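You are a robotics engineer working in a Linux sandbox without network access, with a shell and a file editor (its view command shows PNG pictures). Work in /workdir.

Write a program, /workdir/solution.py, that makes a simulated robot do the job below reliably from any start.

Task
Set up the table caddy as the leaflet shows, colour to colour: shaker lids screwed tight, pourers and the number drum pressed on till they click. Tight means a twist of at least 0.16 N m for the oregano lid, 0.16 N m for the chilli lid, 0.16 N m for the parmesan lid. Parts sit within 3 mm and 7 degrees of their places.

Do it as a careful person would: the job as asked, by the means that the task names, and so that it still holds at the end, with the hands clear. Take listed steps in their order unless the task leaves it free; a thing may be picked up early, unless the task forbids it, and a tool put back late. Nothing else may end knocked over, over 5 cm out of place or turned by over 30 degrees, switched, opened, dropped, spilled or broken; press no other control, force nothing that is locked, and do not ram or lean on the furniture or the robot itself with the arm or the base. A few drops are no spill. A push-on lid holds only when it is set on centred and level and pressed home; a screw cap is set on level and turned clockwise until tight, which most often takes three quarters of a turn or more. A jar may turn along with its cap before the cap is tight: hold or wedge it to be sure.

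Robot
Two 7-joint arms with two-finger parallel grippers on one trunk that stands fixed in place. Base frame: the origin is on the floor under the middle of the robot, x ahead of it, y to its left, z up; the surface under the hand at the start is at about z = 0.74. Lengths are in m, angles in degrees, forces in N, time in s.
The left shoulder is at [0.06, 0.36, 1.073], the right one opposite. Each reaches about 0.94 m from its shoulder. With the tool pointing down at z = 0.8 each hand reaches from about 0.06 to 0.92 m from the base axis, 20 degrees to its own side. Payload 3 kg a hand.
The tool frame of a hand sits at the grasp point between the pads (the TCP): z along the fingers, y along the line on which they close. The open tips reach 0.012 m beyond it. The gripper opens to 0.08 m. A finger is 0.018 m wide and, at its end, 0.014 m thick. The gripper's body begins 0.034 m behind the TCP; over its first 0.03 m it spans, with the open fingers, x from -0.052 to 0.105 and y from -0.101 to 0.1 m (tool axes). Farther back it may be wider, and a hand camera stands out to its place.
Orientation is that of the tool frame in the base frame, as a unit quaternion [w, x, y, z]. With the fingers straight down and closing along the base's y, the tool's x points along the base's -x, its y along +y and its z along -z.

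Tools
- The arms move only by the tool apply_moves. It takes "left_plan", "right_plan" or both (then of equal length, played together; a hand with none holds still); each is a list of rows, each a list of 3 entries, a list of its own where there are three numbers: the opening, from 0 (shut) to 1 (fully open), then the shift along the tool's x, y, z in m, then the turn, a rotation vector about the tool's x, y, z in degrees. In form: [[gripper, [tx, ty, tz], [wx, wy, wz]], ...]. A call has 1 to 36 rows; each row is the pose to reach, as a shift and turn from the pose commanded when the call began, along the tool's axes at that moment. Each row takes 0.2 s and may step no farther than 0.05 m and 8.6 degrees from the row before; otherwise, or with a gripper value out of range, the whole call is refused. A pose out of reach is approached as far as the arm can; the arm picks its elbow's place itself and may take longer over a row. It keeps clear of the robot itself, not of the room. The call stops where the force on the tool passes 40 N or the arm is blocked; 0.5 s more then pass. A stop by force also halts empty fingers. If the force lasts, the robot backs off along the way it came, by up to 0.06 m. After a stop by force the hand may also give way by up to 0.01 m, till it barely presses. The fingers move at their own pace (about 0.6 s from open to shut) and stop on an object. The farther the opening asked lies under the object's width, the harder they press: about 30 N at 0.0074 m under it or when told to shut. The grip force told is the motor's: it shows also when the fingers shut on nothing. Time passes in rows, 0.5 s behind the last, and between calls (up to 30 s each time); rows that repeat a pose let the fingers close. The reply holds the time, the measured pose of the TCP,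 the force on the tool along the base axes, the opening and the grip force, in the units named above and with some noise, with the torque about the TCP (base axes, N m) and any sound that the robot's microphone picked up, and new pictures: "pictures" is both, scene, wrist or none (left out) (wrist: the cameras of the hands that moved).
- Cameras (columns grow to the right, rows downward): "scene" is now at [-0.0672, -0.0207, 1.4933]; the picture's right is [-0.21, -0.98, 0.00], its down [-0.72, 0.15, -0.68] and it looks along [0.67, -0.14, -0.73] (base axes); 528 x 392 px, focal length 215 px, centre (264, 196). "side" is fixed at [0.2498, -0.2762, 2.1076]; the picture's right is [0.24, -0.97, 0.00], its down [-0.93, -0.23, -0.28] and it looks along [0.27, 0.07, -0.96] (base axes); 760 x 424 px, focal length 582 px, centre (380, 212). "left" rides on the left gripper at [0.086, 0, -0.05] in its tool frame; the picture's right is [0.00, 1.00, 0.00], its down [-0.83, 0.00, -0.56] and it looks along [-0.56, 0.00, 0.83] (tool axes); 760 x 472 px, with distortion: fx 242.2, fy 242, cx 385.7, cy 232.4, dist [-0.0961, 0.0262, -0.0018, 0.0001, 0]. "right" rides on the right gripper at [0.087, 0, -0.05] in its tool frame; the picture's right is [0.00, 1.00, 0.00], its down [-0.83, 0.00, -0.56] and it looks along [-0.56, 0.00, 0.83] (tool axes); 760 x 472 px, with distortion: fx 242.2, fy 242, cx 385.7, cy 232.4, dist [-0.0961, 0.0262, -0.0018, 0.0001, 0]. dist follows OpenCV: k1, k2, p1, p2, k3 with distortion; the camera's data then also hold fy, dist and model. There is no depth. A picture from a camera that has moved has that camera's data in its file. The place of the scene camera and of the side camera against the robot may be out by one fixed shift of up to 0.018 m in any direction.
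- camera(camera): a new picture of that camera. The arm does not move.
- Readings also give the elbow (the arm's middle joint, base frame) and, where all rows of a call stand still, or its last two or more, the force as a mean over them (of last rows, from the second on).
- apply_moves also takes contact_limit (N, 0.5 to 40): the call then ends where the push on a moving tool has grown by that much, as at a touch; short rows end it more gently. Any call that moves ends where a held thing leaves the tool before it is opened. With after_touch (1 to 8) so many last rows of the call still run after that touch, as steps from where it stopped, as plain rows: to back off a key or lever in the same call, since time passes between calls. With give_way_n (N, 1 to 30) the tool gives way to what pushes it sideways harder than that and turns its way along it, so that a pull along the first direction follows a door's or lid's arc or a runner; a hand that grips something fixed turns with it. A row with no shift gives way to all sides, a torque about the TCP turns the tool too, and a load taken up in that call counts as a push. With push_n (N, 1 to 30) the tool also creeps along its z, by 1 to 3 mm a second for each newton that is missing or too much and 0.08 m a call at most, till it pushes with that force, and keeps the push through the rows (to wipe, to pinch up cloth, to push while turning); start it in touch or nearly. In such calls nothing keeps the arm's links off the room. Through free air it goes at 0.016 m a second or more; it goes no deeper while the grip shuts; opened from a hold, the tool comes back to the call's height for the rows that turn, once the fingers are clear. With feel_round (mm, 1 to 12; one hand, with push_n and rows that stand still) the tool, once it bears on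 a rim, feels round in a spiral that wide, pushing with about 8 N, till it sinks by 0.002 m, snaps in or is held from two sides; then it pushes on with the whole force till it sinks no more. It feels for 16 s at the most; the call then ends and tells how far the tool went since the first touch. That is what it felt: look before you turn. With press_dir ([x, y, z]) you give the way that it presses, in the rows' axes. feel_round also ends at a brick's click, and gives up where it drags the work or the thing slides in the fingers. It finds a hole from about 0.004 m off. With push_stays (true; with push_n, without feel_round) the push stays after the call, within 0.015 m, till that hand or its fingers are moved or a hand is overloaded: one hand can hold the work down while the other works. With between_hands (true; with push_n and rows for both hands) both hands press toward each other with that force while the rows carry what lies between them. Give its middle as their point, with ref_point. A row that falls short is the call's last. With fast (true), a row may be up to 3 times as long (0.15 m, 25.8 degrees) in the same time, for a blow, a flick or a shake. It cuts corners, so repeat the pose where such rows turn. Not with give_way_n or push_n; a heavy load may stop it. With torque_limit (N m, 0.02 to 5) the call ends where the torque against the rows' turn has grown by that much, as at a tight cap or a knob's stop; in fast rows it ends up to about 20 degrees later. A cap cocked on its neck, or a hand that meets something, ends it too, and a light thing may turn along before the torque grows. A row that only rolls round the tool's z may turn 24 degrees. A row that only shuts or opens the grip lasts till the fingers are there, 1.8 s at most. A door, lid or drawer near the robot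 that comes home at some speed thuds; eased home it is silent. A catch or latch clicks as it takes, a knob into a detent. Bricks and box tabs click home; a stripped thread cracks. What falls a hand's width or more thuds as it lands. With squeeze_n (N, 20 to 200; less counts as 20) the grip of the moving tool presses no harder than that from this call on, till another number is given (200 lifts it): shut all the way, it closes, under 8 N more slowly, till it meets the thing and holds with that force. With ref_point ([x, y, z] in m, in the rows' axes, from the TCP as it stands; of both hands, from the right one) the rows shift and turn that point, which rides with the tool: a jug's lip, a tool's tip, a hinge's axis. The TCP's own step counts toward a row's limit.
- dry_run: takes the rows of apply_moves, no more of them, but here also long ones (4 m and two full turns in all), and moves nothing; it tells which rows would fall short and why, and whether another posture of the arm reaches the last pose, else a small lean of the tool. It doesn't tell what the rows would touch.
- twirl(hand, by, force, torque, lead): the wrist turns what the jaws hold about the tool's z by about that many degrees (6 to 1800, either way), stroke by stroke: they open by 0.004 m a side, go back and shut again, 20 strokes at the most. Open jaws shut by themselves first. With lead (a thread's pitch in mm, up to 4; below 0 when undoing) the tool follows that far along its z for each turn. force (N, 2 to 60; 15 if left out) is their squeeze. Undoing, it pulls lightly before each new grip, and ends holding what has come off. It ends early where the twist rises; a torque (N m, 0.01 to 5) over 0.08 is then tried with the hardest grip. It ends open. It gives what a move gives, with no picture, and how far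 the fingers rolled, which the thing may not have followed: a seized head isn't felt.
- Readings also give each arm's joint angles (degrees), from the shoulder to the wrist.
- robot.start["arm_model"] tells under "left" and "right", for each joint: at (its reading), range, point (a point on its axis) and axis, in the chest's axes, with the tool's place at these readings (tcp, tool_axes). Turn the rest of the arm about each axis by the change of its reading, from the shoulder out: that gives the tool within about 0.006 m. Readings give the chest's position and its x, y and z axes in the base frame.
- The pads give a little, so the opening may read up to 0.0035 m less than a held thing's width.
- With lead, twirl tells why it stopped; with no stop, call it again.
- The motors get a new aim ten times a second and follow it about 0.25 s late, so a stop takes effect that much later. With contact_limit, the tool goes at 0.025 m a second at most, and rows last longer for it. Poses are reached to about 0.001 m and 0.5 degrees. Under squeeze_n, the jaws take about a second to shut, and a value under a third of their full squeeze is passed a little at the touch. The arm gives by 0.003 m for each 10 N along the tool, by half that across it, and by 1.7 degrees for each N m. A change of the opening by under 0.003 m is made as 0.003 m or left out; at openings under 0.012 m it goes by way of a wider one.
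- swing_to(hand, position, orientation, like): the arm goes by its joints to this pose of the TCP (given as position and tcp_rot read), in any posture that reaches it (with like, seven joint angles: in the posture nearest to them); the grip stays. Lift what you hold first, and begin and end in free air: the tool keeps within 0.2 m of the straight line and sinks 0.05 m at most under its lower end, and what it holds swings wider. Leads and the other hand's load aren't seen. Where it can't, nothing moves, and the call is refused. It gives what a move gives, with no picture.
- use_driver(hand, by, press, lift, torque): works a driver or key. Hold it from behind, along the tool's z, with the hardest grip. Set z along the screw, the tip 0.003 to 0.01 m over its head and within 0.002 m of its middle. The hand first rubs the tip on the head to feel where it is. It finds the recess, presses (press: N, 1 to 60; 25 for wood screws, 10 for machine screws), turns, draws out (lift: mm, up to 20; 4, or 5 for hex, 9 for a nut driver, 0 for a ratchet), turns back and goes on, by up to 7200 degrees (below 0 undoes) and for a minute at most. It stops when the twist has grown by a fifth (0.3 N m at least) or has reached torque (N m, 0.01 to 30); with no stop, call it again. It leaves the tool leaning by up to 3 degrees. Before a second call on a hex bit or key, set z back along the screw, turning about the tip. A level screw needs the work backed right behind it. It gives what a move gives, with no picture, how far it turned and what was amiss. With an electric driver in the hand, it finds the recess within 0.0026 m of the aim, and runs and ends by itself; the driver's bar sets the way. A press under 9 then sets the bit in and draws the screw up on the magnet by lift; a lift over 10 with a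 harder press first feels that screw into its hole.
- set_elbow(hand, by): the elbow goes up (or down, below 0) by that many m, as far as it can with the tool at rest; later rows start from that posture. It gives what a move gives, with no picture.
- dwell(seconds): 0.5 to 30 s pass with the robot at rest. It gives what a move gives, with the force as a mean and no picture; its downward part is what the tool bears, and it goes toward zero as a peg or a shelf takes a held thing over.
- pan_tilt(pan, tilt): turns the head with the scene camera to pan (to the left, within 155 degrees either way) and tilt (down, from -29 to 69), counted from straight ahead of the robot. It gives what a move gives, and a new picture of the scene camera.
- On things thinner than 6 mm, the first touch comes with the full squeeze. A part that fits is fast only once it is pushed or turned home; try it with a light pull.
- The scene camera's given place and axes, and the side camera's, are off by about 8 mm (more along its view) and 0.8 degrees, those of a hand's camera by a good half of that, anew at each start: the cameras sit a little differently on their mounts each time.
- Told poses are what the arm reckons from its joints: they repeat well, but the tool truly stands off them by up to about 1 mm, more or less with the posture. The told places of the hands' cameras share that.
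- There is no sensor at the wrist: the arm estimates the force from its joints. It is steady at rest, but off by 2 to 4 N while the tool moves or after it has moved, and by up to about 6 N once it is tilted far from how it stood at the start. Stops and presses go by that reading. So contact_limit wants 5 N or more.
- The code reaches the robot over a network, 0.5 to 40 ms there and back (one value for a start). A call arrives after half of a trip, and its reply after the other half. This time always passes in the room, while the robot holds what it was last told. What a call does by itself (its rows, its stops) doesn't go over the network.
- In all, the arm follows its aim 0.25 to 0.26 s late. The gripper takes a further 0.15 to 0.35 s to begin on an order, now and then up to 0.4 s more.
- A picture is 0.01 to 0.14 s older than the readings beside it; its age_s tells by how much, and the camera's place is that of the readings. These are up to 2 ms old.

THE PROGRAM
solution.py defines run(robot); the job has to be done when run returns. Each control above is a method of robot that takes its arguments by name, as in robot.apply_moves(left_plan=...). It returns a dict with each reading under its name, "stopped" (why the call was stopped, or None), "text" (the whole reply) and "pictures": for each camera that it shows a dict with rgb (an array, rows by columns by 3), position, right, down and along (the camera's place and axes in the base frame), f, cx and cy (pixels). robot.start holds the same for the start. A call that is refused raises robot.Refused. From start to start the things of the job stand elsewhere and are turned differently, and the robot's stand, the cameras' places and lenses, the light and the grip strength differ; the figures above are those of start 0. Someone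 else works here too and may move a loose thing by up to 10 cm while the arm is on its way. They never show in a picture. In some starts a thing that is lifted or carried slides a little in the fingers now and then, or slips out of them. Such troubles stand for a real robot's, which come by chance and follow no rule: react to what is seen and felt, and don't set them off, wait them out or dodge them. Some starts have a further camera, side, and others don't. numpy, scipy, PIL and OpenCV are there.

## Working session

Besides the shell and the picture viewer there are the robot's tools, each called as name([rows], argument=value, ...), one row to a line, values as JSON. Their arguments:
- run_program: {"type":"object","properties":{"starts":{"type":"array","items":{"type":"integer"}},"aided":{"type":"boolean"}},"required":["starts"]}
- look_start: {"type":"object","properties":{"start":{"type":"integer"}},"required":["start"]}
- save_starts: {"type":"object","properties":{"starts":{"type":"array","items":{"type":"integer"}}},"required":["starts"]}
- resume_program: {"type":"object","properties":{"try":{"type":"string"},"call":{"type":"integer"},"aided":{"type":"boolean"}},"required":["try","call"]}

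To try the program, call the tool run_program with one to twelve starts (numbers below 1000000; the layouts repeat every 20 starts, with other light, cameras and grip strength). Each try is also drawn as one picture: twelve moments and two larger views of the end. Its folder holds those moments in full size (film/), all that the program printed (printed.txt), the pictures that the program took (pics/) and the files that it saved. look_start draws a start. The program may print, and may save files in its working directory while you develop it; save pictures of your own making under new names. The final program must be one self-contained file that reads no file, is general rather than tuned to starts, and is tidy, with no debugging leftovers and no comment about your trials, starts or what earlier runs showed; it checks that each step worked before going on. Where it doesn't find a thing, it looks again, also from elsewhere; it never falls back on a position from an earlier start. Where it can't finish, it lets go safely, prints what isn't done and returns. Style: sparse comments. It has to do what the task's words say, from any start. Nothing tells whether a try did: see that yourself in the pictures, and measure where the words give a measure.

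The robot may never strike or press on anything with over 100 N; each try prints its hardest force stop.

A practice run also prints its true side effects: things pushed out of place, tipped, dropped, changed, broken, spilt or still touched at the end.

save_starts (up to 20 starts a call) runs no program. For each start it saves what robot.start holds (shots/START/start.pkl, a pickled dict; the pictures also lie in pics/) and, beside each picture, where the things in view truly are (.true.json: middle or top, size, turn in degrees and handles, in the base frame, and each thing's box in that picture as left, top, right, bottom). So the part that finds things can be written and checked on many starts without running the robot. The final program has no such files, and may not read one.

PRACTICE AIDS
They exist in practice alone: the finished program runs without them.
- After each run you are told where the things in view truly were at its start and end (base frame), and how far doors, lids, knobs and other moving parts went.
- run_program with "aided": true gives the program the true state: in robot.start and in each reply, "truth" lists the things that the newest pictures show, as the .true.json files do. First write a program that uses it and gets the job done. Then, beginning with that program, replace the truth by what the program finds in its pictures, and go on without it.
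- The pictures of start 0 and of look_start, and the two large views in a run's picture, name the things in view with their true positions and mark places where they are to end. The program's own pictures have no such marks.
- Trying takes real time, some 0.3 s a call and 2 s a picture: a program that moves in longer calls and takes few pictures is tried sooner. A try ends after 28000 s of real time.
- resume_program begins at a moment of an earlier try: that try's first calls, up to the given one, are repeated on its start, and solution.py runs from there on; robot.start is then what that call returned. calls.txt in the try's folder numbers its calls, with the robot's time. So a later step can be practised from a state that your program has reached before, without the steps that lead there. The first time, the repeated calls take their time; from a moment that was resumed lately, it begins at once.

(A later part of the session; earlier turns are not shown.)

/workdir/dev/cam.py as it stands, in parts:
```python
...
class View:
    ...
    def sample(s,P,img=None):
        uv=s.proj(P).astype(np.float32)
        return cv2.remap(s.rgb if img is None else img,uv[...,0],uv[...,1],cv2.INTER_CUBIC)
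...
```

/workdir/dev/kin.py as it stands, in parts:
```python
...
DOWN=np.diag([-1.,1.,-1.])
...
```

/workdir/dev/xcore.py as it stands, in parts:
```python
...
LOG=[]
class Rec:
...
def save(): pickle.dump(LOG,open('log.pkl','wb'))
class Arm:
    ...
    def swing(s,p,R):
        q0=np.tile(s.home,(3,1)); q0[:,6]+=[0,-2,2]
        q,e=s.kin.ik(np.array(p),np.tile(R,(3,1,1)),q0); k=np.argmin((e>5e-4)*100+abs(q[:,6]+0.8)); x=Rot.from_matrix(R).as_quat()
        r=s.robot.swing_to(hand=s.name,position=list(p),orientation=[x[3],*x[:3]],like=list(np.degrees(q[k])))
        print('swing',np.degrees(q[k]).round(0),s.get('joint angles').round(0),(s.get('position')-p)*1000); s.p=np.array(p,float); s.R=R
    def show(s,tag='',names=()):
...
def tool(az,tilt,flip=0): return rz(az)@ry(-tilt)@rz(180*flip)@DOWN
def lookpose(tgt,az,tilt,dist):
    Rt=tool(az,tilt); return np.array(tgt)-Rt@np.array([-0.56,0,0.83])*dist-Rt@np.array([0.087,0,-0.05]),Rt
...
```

View /workdir/v/a.png

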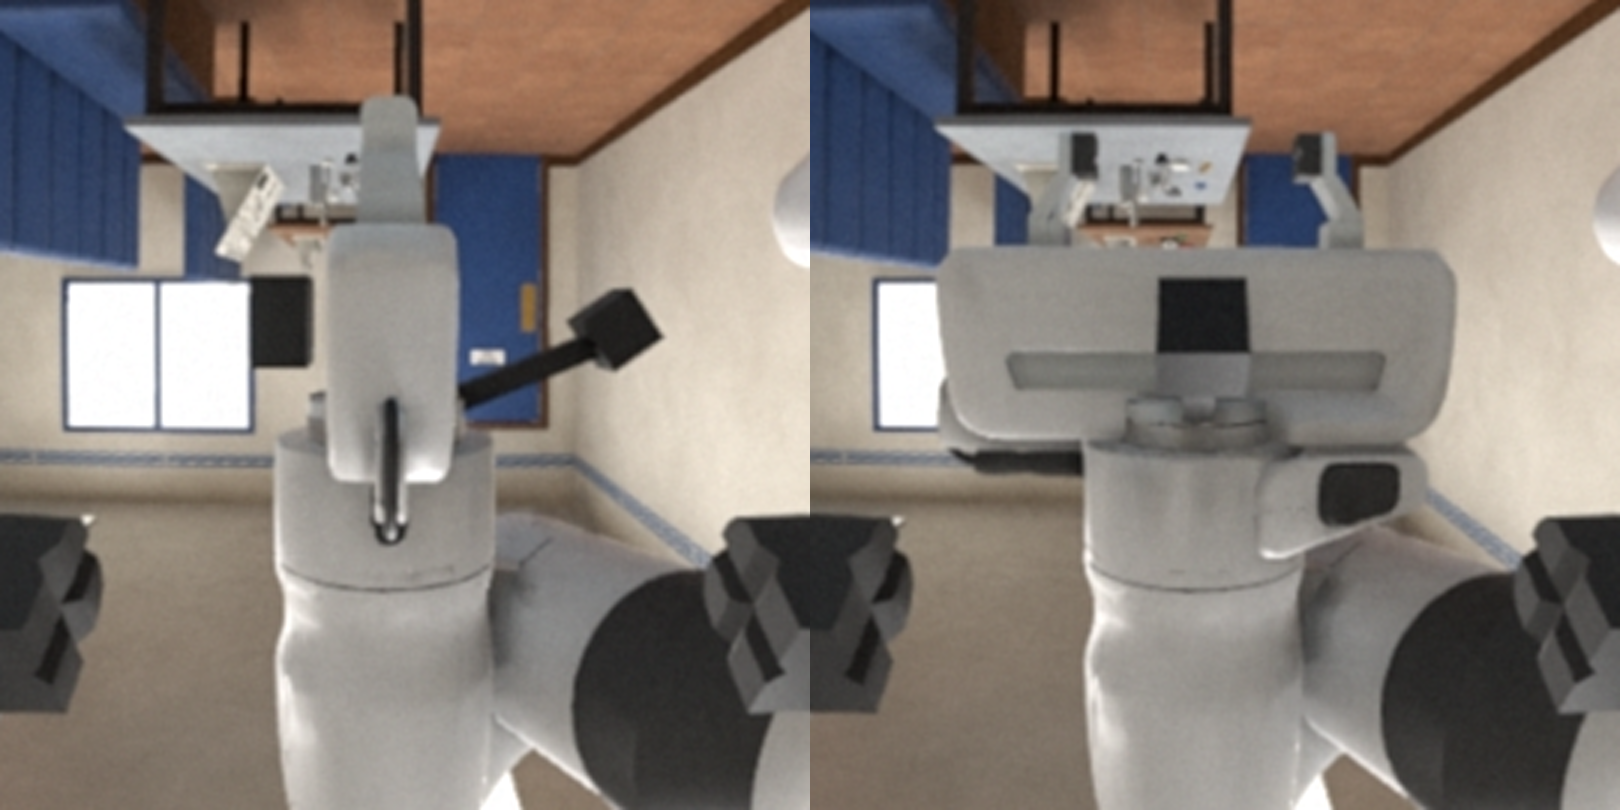

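```bash
cd /workdir; cat > /tmp/col.py <<'E'
import sys; sys.path.insert(0,'dev')
from cam import *
import json,glob
np.set_printoptions(precision=2,suppress=True,linewidth=200)
S={}
for s in range(20):
    st=pickle.load(open(f'shots/{s}/start.pkl','rb')); T={}
    for f in glob.glob(f'shots/{s}/pics/*.true.json'):
        for t in json.load(open(f))['things']: T[t['name']]=t
    for h in('left','right'):
        v=View(st['pictures'][h]); im=v.rgb.astype(np.float32)
        g=np.stack(np.meshgrid(np.arange(.4,.8,.005),np.arange(-.4,.3,.005),[.74]),-1)[:,:,0]
        c=v.sample(g).reshape(-1,3).astype(float); c=c[(c[:,2]>c[:,1])&(c[:,1]>c[:,0])&(c[:,1]>60)]
        tb=np.median(c,0); l=np.log(c/tb); 
        if s<20: print(s,h[0],tb,np.log(tb[[0,2]]/tb[1]),np.percentile(l[:,0]-l[:,2],[5,25,75,95]),end=' | ' if h=='left' else '\n')
E
python3 /tmp/col.py; python3 - <<'E'
import pickle,numpy as np,cv2
ims=[]
for s in (2,7,11,16,13,9):
    st=pickle.load(open(f'/workdir/shots/{s}/start.pkl','rb')); ims.append(st['pictures']['left' if s%2 else 'right']['rgb'])
cv2.imwrite('/workdir/v/a.png',np.vstack([np.hstack(ims[i:i+2]) for i in range(0,6,2)])[...,::-1])
E
```

```text
0 l [149. 177. 196.] [-0.17  0.1 ] [-0.03 -0.02  0.01  0.03] | 0 r [149. 168. 181.] [-0.12  0.07] [-0.03 -0.01  0.01  0.04]
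1 l [130. 145. 156.] [-0.11  0.07] [-0.02 -0.01  0.02  0.04] | 1 r [148. 160. 168.] [-0.08  0.05] [-0.03 -0.01  0.01  0.06]
2 l [138. 156. 171.] [-0.12  0.09] [-0.03 -0.01  0.    0.03] | 2 r [139. 158. 179.] [-0.13  0.12] [-0.04 -0.02  0.01  0.06]
3 l [210. 239. 254.] [-0.13  0.06] [-0.2  -0.03  0.05  0.14] | 3 r [179. 181. 182.] [-0.01  0.01] [-0.15 -0.01  0.    0.01]
4 l [145. 166. 179.] [-0.14  0.08] [-0.02 -0.01  0.02  0.04] | 4 r [157. 182. 201.] [-0.15  0.1 ] [-0.02 -0.01  0.02  0.05]
5 l [139. 152. 159.] [-0.09  0.05] [-0.02 -0.01  0.02  0.04] | 5 r [137. 149. 151.] [-0.08  0.01] [-0.04 -0.02  0.01  0.02]
6 l [146. 173. 188.] [-0.17  0.08] [-0.03 -0.01  0.01  0.04] | 6 r [193. 215. 230.] [-0.11  0.07] [-0.03 -0.01  0.01  0.06]
7 l [125. 144. 157.] [-0.14  0.09] [-0.04 -0.01  0.    0.02] | 7 r [127. 147. 159.] [-0.15  0.08] [-0.04 -0.02  0.02  0.05]
8 l [123. 138. 148.] [-0.12  0.07] [-0.03 -0.01  0.02  0.05] | 8 r [151. 172. 182.] [-0.13  0.06] [-0.02 -0.01  0.03  0.05]
9 l [142. 167. 190.] [-0.16  0.13] [-0.04 -0.02  0.01  0.13] | 9 r [153. 173. 196.] [-0.12  0.12] [-0.04 -0.01  0.02  0.09]
10 l [149. 170. 188.] [-0.13  0.1 ] [-0.03 -0.01  0.01  0.06] | 10 r [160. 186. 206.] [-0.15  0.1 ] [-0.03 -0.01  0.02  0.05]
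11 l [162. 187. 207.] [-0.14  0.1 ] [-0.04 -0.01  0.01  0.05] | 11 r [149. 172. 189.] [-0.14  0.09] [-0.03 -0.01  0.01  0.04]
12 l [135. 159. 179.] [-0.16  0.12] [-0.04 -0.01  0.01  0.11] | 12 r [142. 152. 163.] [-0.07  0.07] [-0.03 -0.01  0.02  0.04]
13 l [141. 163. 174.] [-0.14  0.07] [-0.03 -0.01  0.01  0.03] | 13 r [155. 179. 200.] [-0.14  0.11] [-0.03 -0.01  0.01  0.05]
14 l [134. 155. 177.] [-0.15  0.13] [-0.04 -0.02  0.01  0.04] | 14 r [157. 172. 188.] [-0.09  0.09] [-0.04 -0.01  0.03  0.06]
15 l [146. 173. 194.] [-0.17  0.11] [-0.03 -0.01  0.    0.04] | 15 r [161. 181. 196.] [-0.12  0.08] [-0.05 -0.03  0.01  0.06]
16 l [141. 161. 177.] [-0.13  0.09] [-0.03 -0.01  0.01  0.04] | 16 r [168. 186. 196.] [-0.1   0.05] [-0.04 -0.02 -0.    0.04]
17 l [126. 146. 154.] [-0.15  0.05] [-0.04 -0.02  0.    0.03] | 17 r [114. 132. 139.] [-0.15  0.05] [-0.03 -0.01  0.03  0.06]
18 l [153. 164. 168.] [-0.07  0.02] [-0.03 -0.01  0.01  0.02] | 18 r [136. 155. 162.] [-0.13  0.04] [-0.03 -0.02  0.02  0.04]
19 l [116. 136. 154.] [-0.16  0.12] [-0.02 -0.01  0.02  0.09] | 19 r [155. 181. 204.] [-0.16  0.12] [-0.02 -0.01  0.02  0.09]
```

View /workdir/v/a.png

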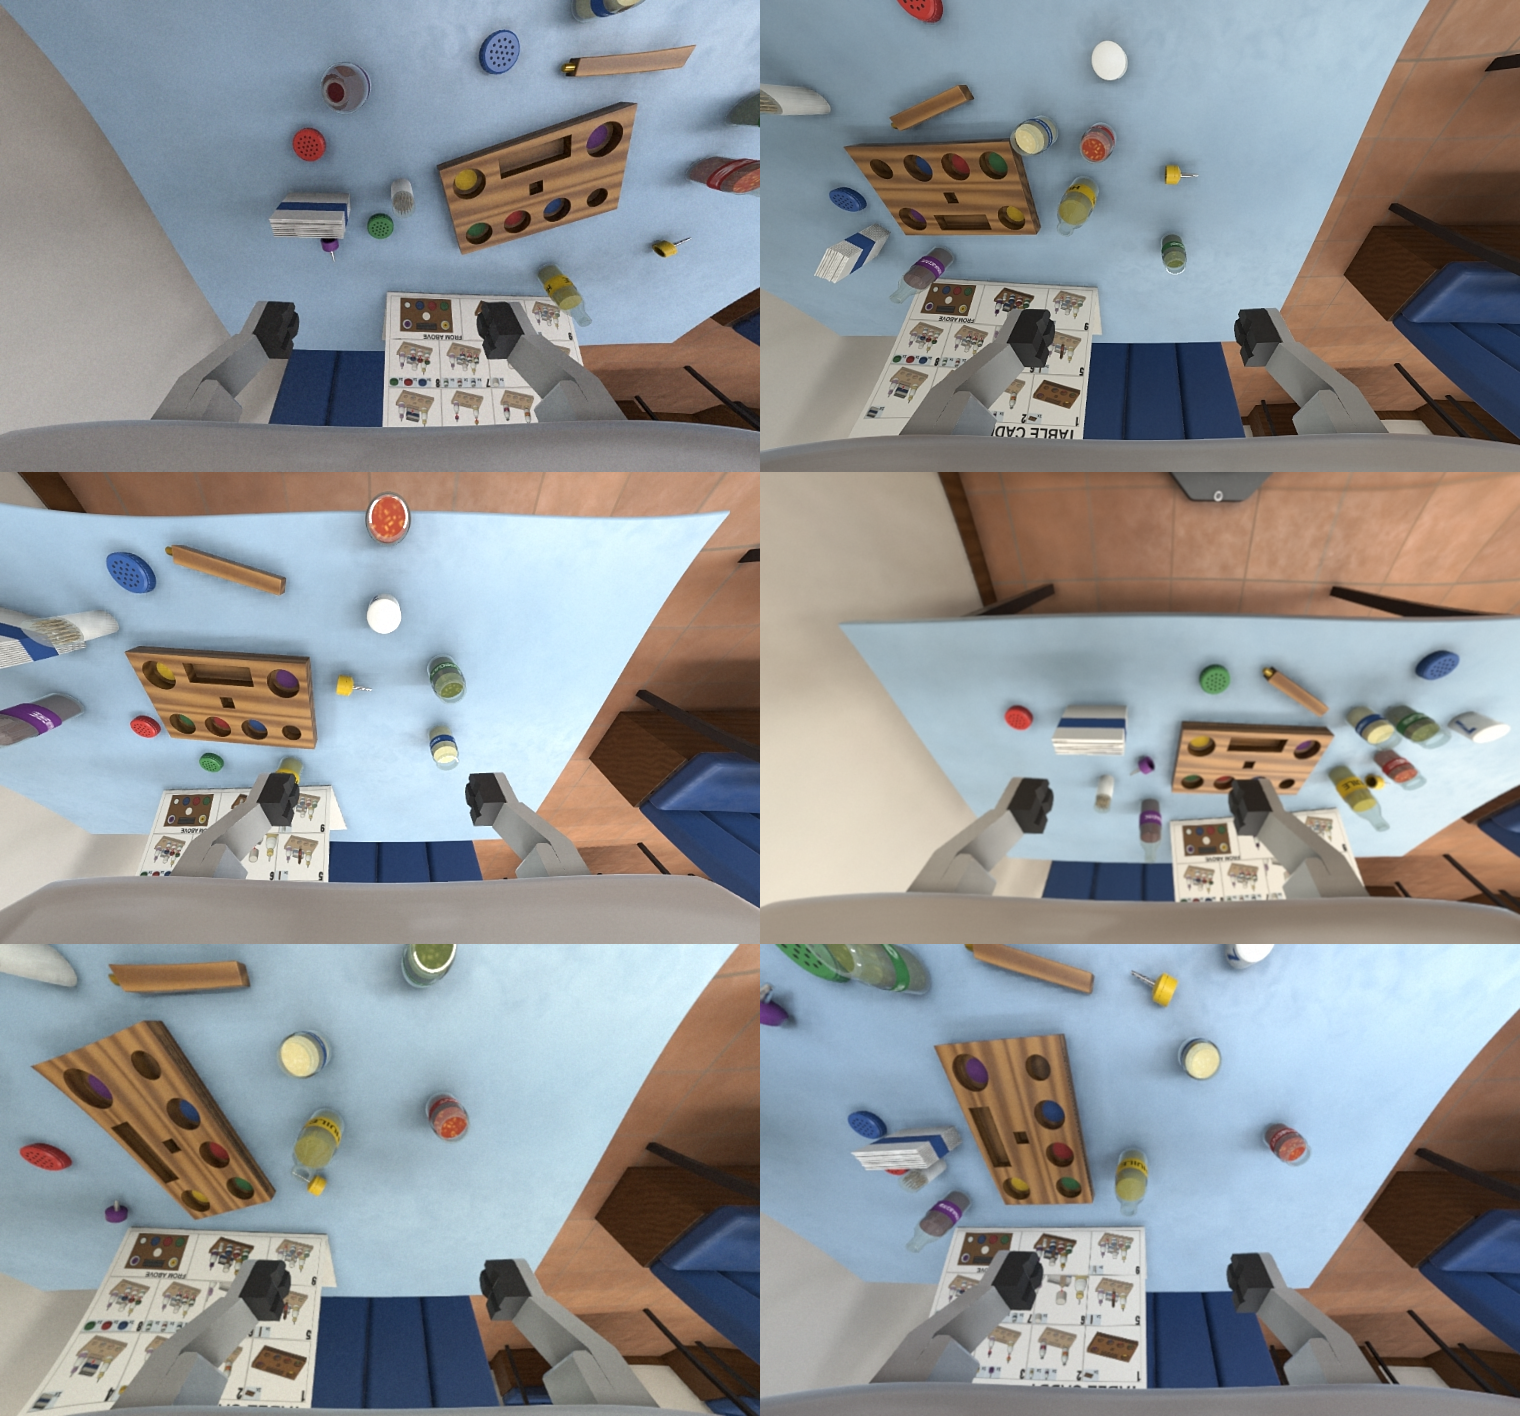

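```bash
cd /workdir; python3 - <<'E'
import pickle,numpy as np,cv2
ims=[]
for s,h in ((3,'left'),(3,'right'),(5,'right'),(18,'left'),(6,'right'),(1,'right')):
    st=pickle.load(open(f'/workdir/shots/{s}/start.pkl','rb')); ims.append(st['pictures'][h]['rgb'])
cv2.imwrite('/workdir/v/a.png',np.vstack([np.hstack(ims[i:i+2]) for i in range(0,6,2)])[...,::-1])
for s in range(20):
    st=pickle.load(open(f'/workdir/shots/{s}/start.pkl','rb')); p=st['pictures']['left']
    print(s,st['left_position'],st['right_position'],st['left_tcp_rot'],p['f'],p['cx'],p['cy'],p['dist'][:2],p['rgb'].shape,st['chest position'])
E
```

```text
0 [0.4783, 0.0818, 1.0702] [0.5263, -0.3261, 1.0881] [0.0, 0.0, 1.0, 0.0] 242.2 385.7 232.4 [-0.0961  0.0262] (472, 760, 3) [-0.0, -0.0001, 1.073]
1 [0.5703, 0.2062, 1.0812] [0.4761, -0.3149, 1.0064] [-0.001, 0.0, 1.0, 0.0] 242.2 385.7 232.4 [-0.0961  0.0262] (472, 760, 3) [-0.0, -0.0, 1.0731]
2 [0.6646, 0.2177, 1.046] [0.5319, -0.2693, 1.0465] [0.0, 0.0, 1.0, 0.0] 242.2 385.7 232.4 [-0.0961  0.0262] (472, 760, 3) [0.0, -0.0001, 1.0731]
3 [0.5856, 0.2694, 1.0349] [0.5835, -0.2899, 1.0573] [0.0, 0.0, 1.0, 0.0] 242.2 385.7 232.4 [-0.0961  0.0262] (472, 760, 3) [-0.0002, 0.0002, 1.0733]
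4 [0.5022, 0.1314, 1.0665] [0.5979, -0.3144, 1.0713] [-0.001, -0.003, 1.0, -0.002] 242.2 385.7 232.4 [-0.0961  0.0262] (472, 760, 3) [0.0, -0.0001, 1.073]
5 [0.5392, 0.1519, 1.0254] [0.4345, -0.3222, 1.0434] [0.002, 0.0, 1.0, 0.0] 242.2 385.7 232.4 [-0.0961  0.0262] (472, 760, 3) [0.0003, 0.0001, 1.073]
6 [0.5097, 0.1218, 1.017] [0.4327, -0.2935, 1.0551] [-0.001, 0.001, 1.0, 0.002] 242.2 385.7 232.4 [-0.0961  0.0262] (472, 760, 3) [0.0, 0.0001, 1.0731]
7 [0.588, 0.2962, 1.0766] [0.5152, -0.1531, 1.0255] [-0.001, -0.001, 1.0, 0.0] 242.2 385.7 232.4 [-0.0961  0.0262] (472, 760, 3) [-0.0001, -0.0, 1.0729]
8 [0.5803, 0.1774, 1.0534] [0.5081, -0.2172, 1.0694] [0.0, -0.002, 1.0, -0.001] 242.2 385.7 232.4 [-0.0961  0.0262] (472, 760, 3) [0.0, -0.0001, 1.073]
9 [0.6046, 0.225, 1.0485] [0.5941, -0.3451, 0.9834] [0.0, 0.0, 1.0, 0.0] 242.2 385.7 232.4 [-0.0961  0.0262] (472, 760, 3) [0.0001, 0.0, 1.0729]
10 [0.4878, 0.205, 1.0433] [0.5913, -0.2379, 1.0825] [-0.001, -0.001, 1.0, 0.0] 242.2 385.7 232.4 [-0.0961  0.0262] (472, 760, 3) [0.0001, 0.0, 1.0729]
11 [0.5792, 0.2999, 1.0191] [0.5955, -0.2297, 1.0821] [0.0, 0.0, 1.0, 0.0] 242.2 385.7 232.4 [-0.0961  0.0262] (472, 760, 3) [-0.0001, 0.0, 1.073]
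12 [0.4795, 0.3066, 1.0019] [0.5012, -0.1689, 1.0822] [0.0, 0.0, 1.0, 0.0] 242.2 385.7 232.4 [-0.0961  0.0262] (472, 760, 3) [0.0002, 0.0, 1.0731]
13 [0.5313, 0.2897, 1.0194] [0.6366, -0.2114, 1.0453] [0.0, 0.001, 1.0, -0.001] 242.2 385.7 232.4 [-0.0961  0.0262] (472, 760, 3) [-0.0, 0.0001, 1.0732]
14 [0.5558, 0.1191, 1.0145] [0.3964, -0.342, 1.0182] [0.001, 0.0, 1.0, 0.0] 242.2 385.7 232.4 [-0.0961  0.0262] (472, 760, 3) [0.0, -0.0001, 1.0731]
15 [0.6305, 0.2037, 1.0] [0.4547, -0.2438, 1.0616] [0.0, 0.0, 1.0, 0.0] 242.2 385.7 232.4 [-0.0961  0.0262] (472, 760, 3) [-0.0001, -0.0, 1.0731]
16 [0.4897, 0.1641, 1.0284] [0.459, -0.2429, 1.0166] [0.001, 0.001, 1.0, 0.0] 242.2 385.7 232.4 [-0.0961  0.0262] (472, 760, 3) [-0.0, -0.0, 1.0731]
17 [0.5297, 0.2168, 0.9824] [0.5368, -0.2144, 1.0784] [0.0, 0.0, 1.0, 0.0] 242.2 385.7 232.4 [-0.0961  0.0262] (472, 760, 3) [-0.0001, -0.0, 1.0731]
18 [0.5089, 0.1993, 1.0438] [0.5373, -0.2635, 1.0095] [0.0, 0.001, 1.0, 0.001] 242.2 385.7 232.4 [-0.0961  0.0262] (472, 760, 3) [-0.0, -0.0001, 1.073]
19 [0.5572, 0.193, 1.0927] [0.566, -0.1805, 1.0768] [0.0, 0.0, 1.0, 0.0] 242.2 385.7 232.4 [-0.0961  0.0262] (472, 760, 3) [-0.0001, 0.0002, 1.0731]
```

View /workdir/v/a.png

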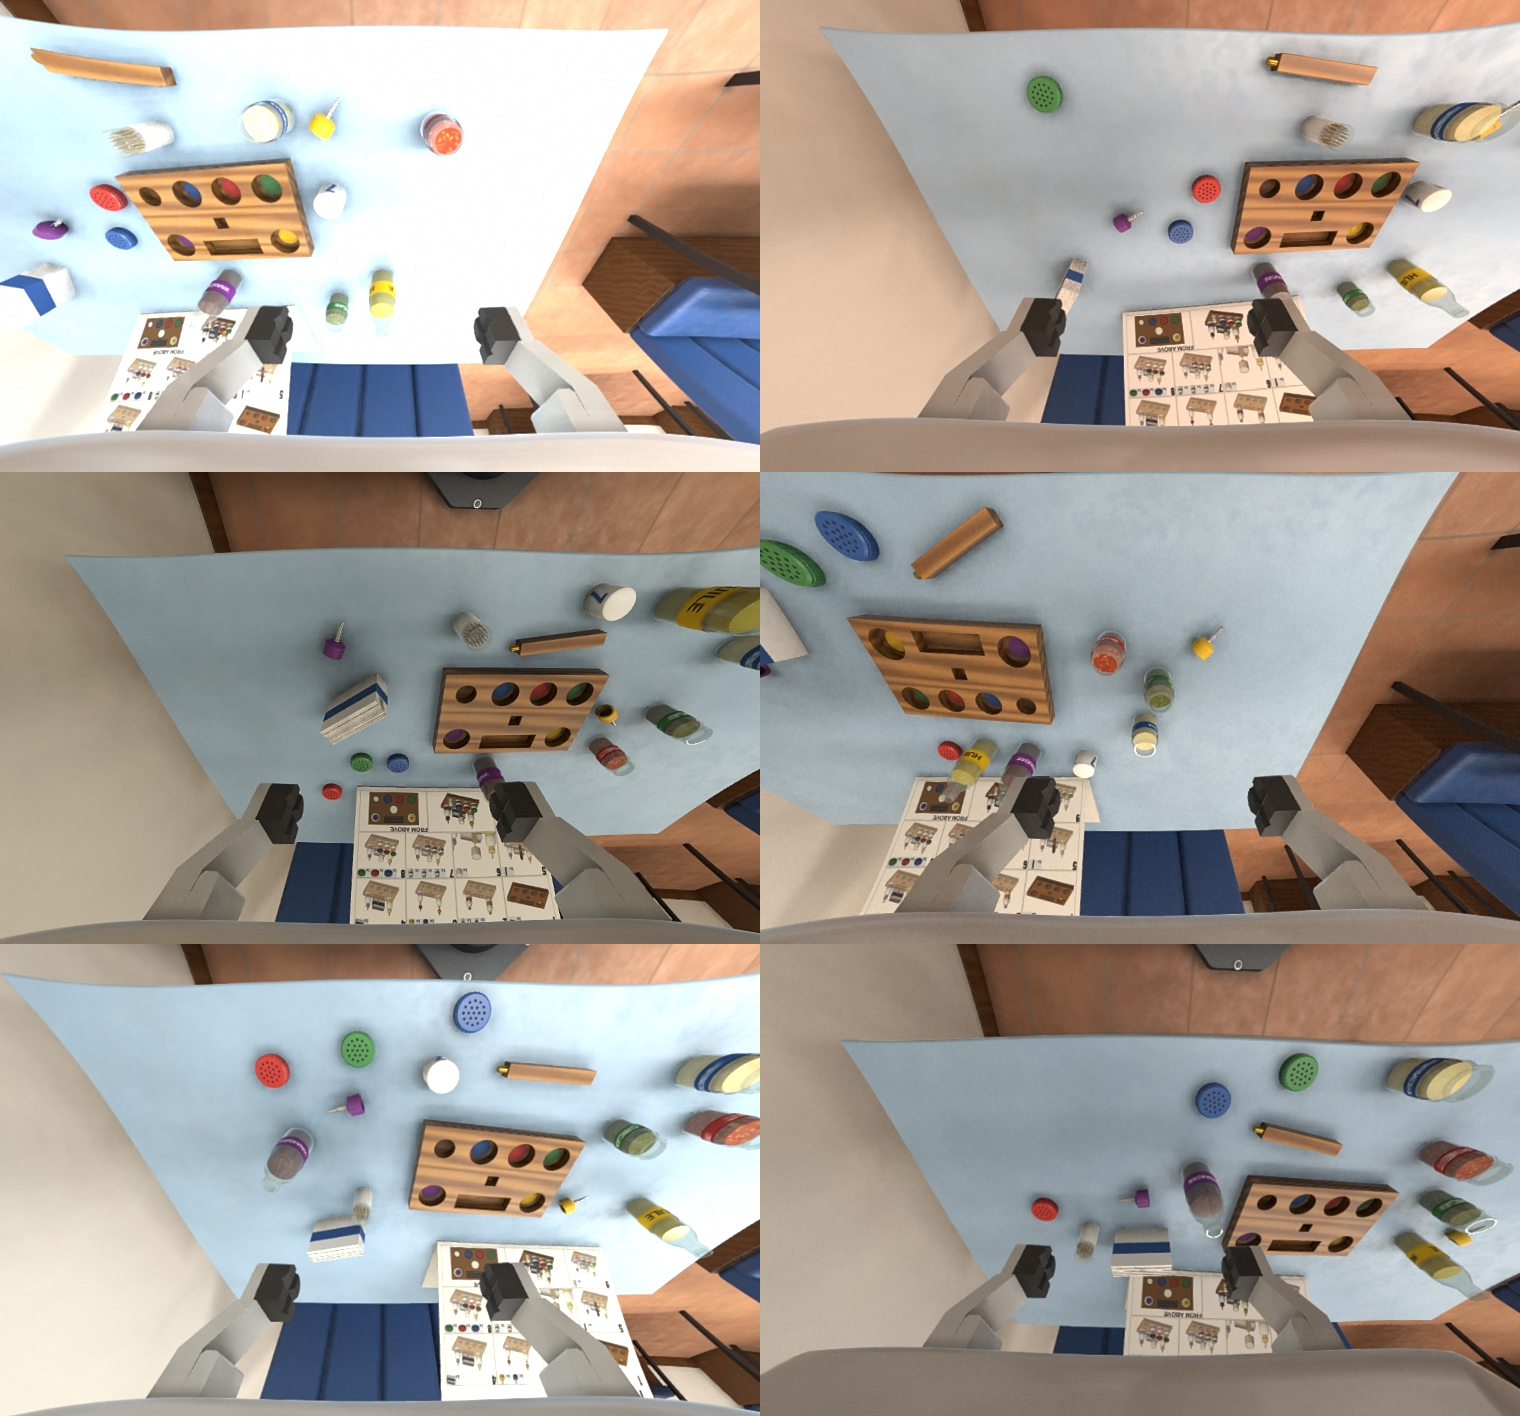

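```bash
cd /workdir; cat > /tmp/ortho.py <<'E'
import sys; sys.path.insert(0,'dev')
from cam import *
ims=[]
for s in range(20):
    st=pickle.load(open(f'shots/{s}/start.pkl','rb'))
    v=View(st['pictures']['side']); 
    X,Y=np.meshgrid(np.arange(1.3,0.1,-.005),np.arange(.9,-1.0,-.005),indexing='ij')
    im=v.sample(np.stack([X,Y,0*X+.74],-1)).copy()
    for y in(-.8,-.6,0,.6): im[:,int((.9-y)/.005)]=(255,0,0)
    for x in(.3,.9): im[int((1.3-x)/.005)]=(255,0,0)
    cv2.putText(im,str(s),(5,20),0,.7,(255,255,0),2); ims.append(im)
cv2.imwrite('v/a.png',np.vstack([np.hstack(ims[i:i+4]) for i in range(0,20,4)])[...,::-1])
E
python3 /tmp/ortho.py
```

```text
(no output)
```

View /workdir/v/a.png

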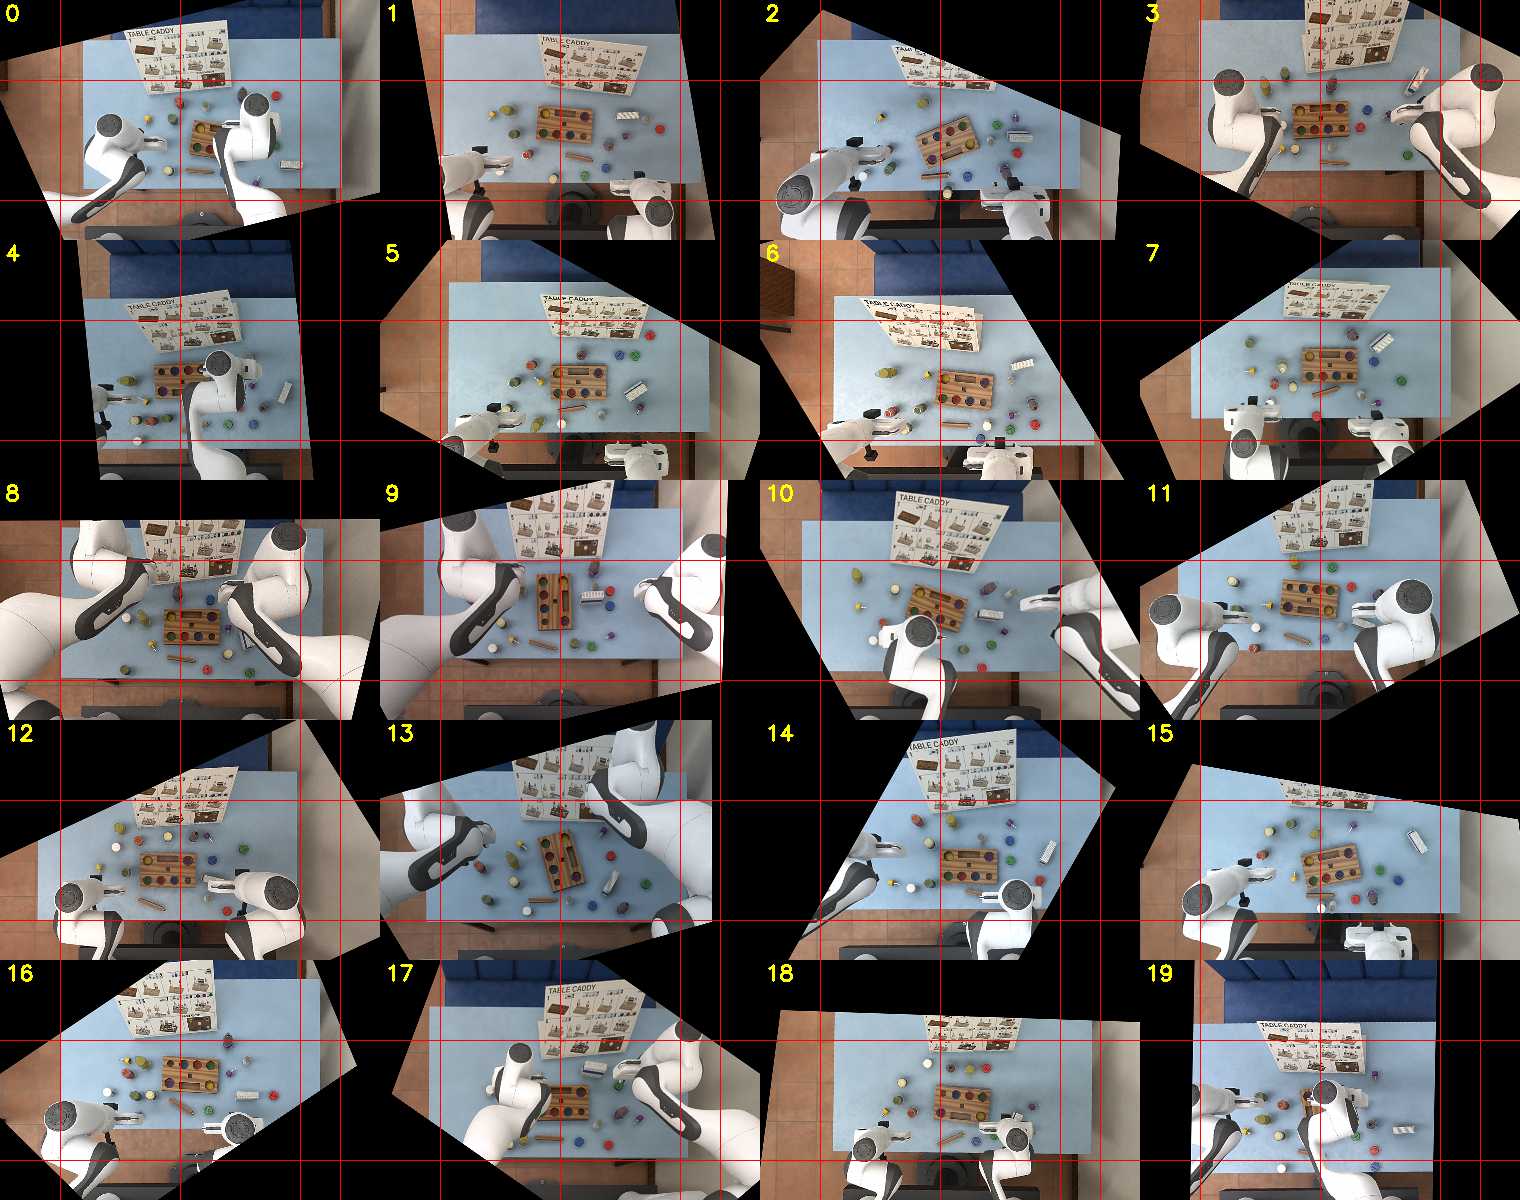

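```bash
cd /workdir; cat > /tmp/ortho2.py <<'E'
import sys; sys.path.insert(0,'dev')
from cam import *
ims=[]
for s in (5,1,16,6):
    st=pickle.load(open(f'shots/{s}/start.pkl','rb'))
    v=View(st['pictures']['right']); 
    for z in (0,.74):
        X,Y=np.meshgrid(np.arange(1.3,-0.2,-.004),np.arange(.2,-1.3,-.004),indexing='ij')
        im=v.sample(np.stack([X,Y,0*X+z],-1)).copy()
        for y in(-1,-.9,-.8,-.7,-.6): im[::4,int((.2-y)/.004)]=(255,0,0)
        cv2.putText(im,str(s),(5,20),0,.7,(255,255,0),2); ims.append(im)
cv2.imwrite('v/a.png',np.vstack([np.hstack(ims[i:i+4]) for i in range(0,8,4)])[...,::-1])
E
python3 /tmp/ortho2.py
cat > dev/x4.py <<'E'
def run(robot):
    robot=Rec(robot)
    try: main(robot)
    finally: save()
def main(robot):
    T={t['name']:t for t in robot.start['truth']}
    L=Arm(robot,'left'); R=Arm(robot,'right')
    c=np.array(T['table caddy']['centre'])
    L.swing([0.36,0.42,1.1],DOWN)
    for A,sg in((R,-1),(L,1)):
        for p,Rt in (([.40,sg*.30,1.05],tool(0,0)),([.58,sg*.08,1.08],tool(0,-10)),([.66,sg*.38,1.06],tool(-sg*60,0))):
            A.swing(p,Rt); robot.camera(camera=A.name)
        for i,(az,tilt,d) in enumerate([(-sg*30,-15,0.27),(-sg*100,-10,0.28),(sg*40,0,0.29),(-sg*30,15,0.34)]):
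            p,Rt=lookpose(c,az,tilt,d)
            A.swing(p,Rt); robot.camera(camera=A.name)
        A.swing([0.36,sg*0.42,1.1],DOWN)
    LOG.insert(0,('start',{},robot.start,0))
E
cat dev/cam.py dev/kin.py dev/xcore.py dev/x4.py | sed "s/print('swing',np.degrees(q\[k\]).round(0),s.get('joint angles').round(0),(s.get('position')-p)\*1000); //" > solution.py
```

```text
(no output)
```

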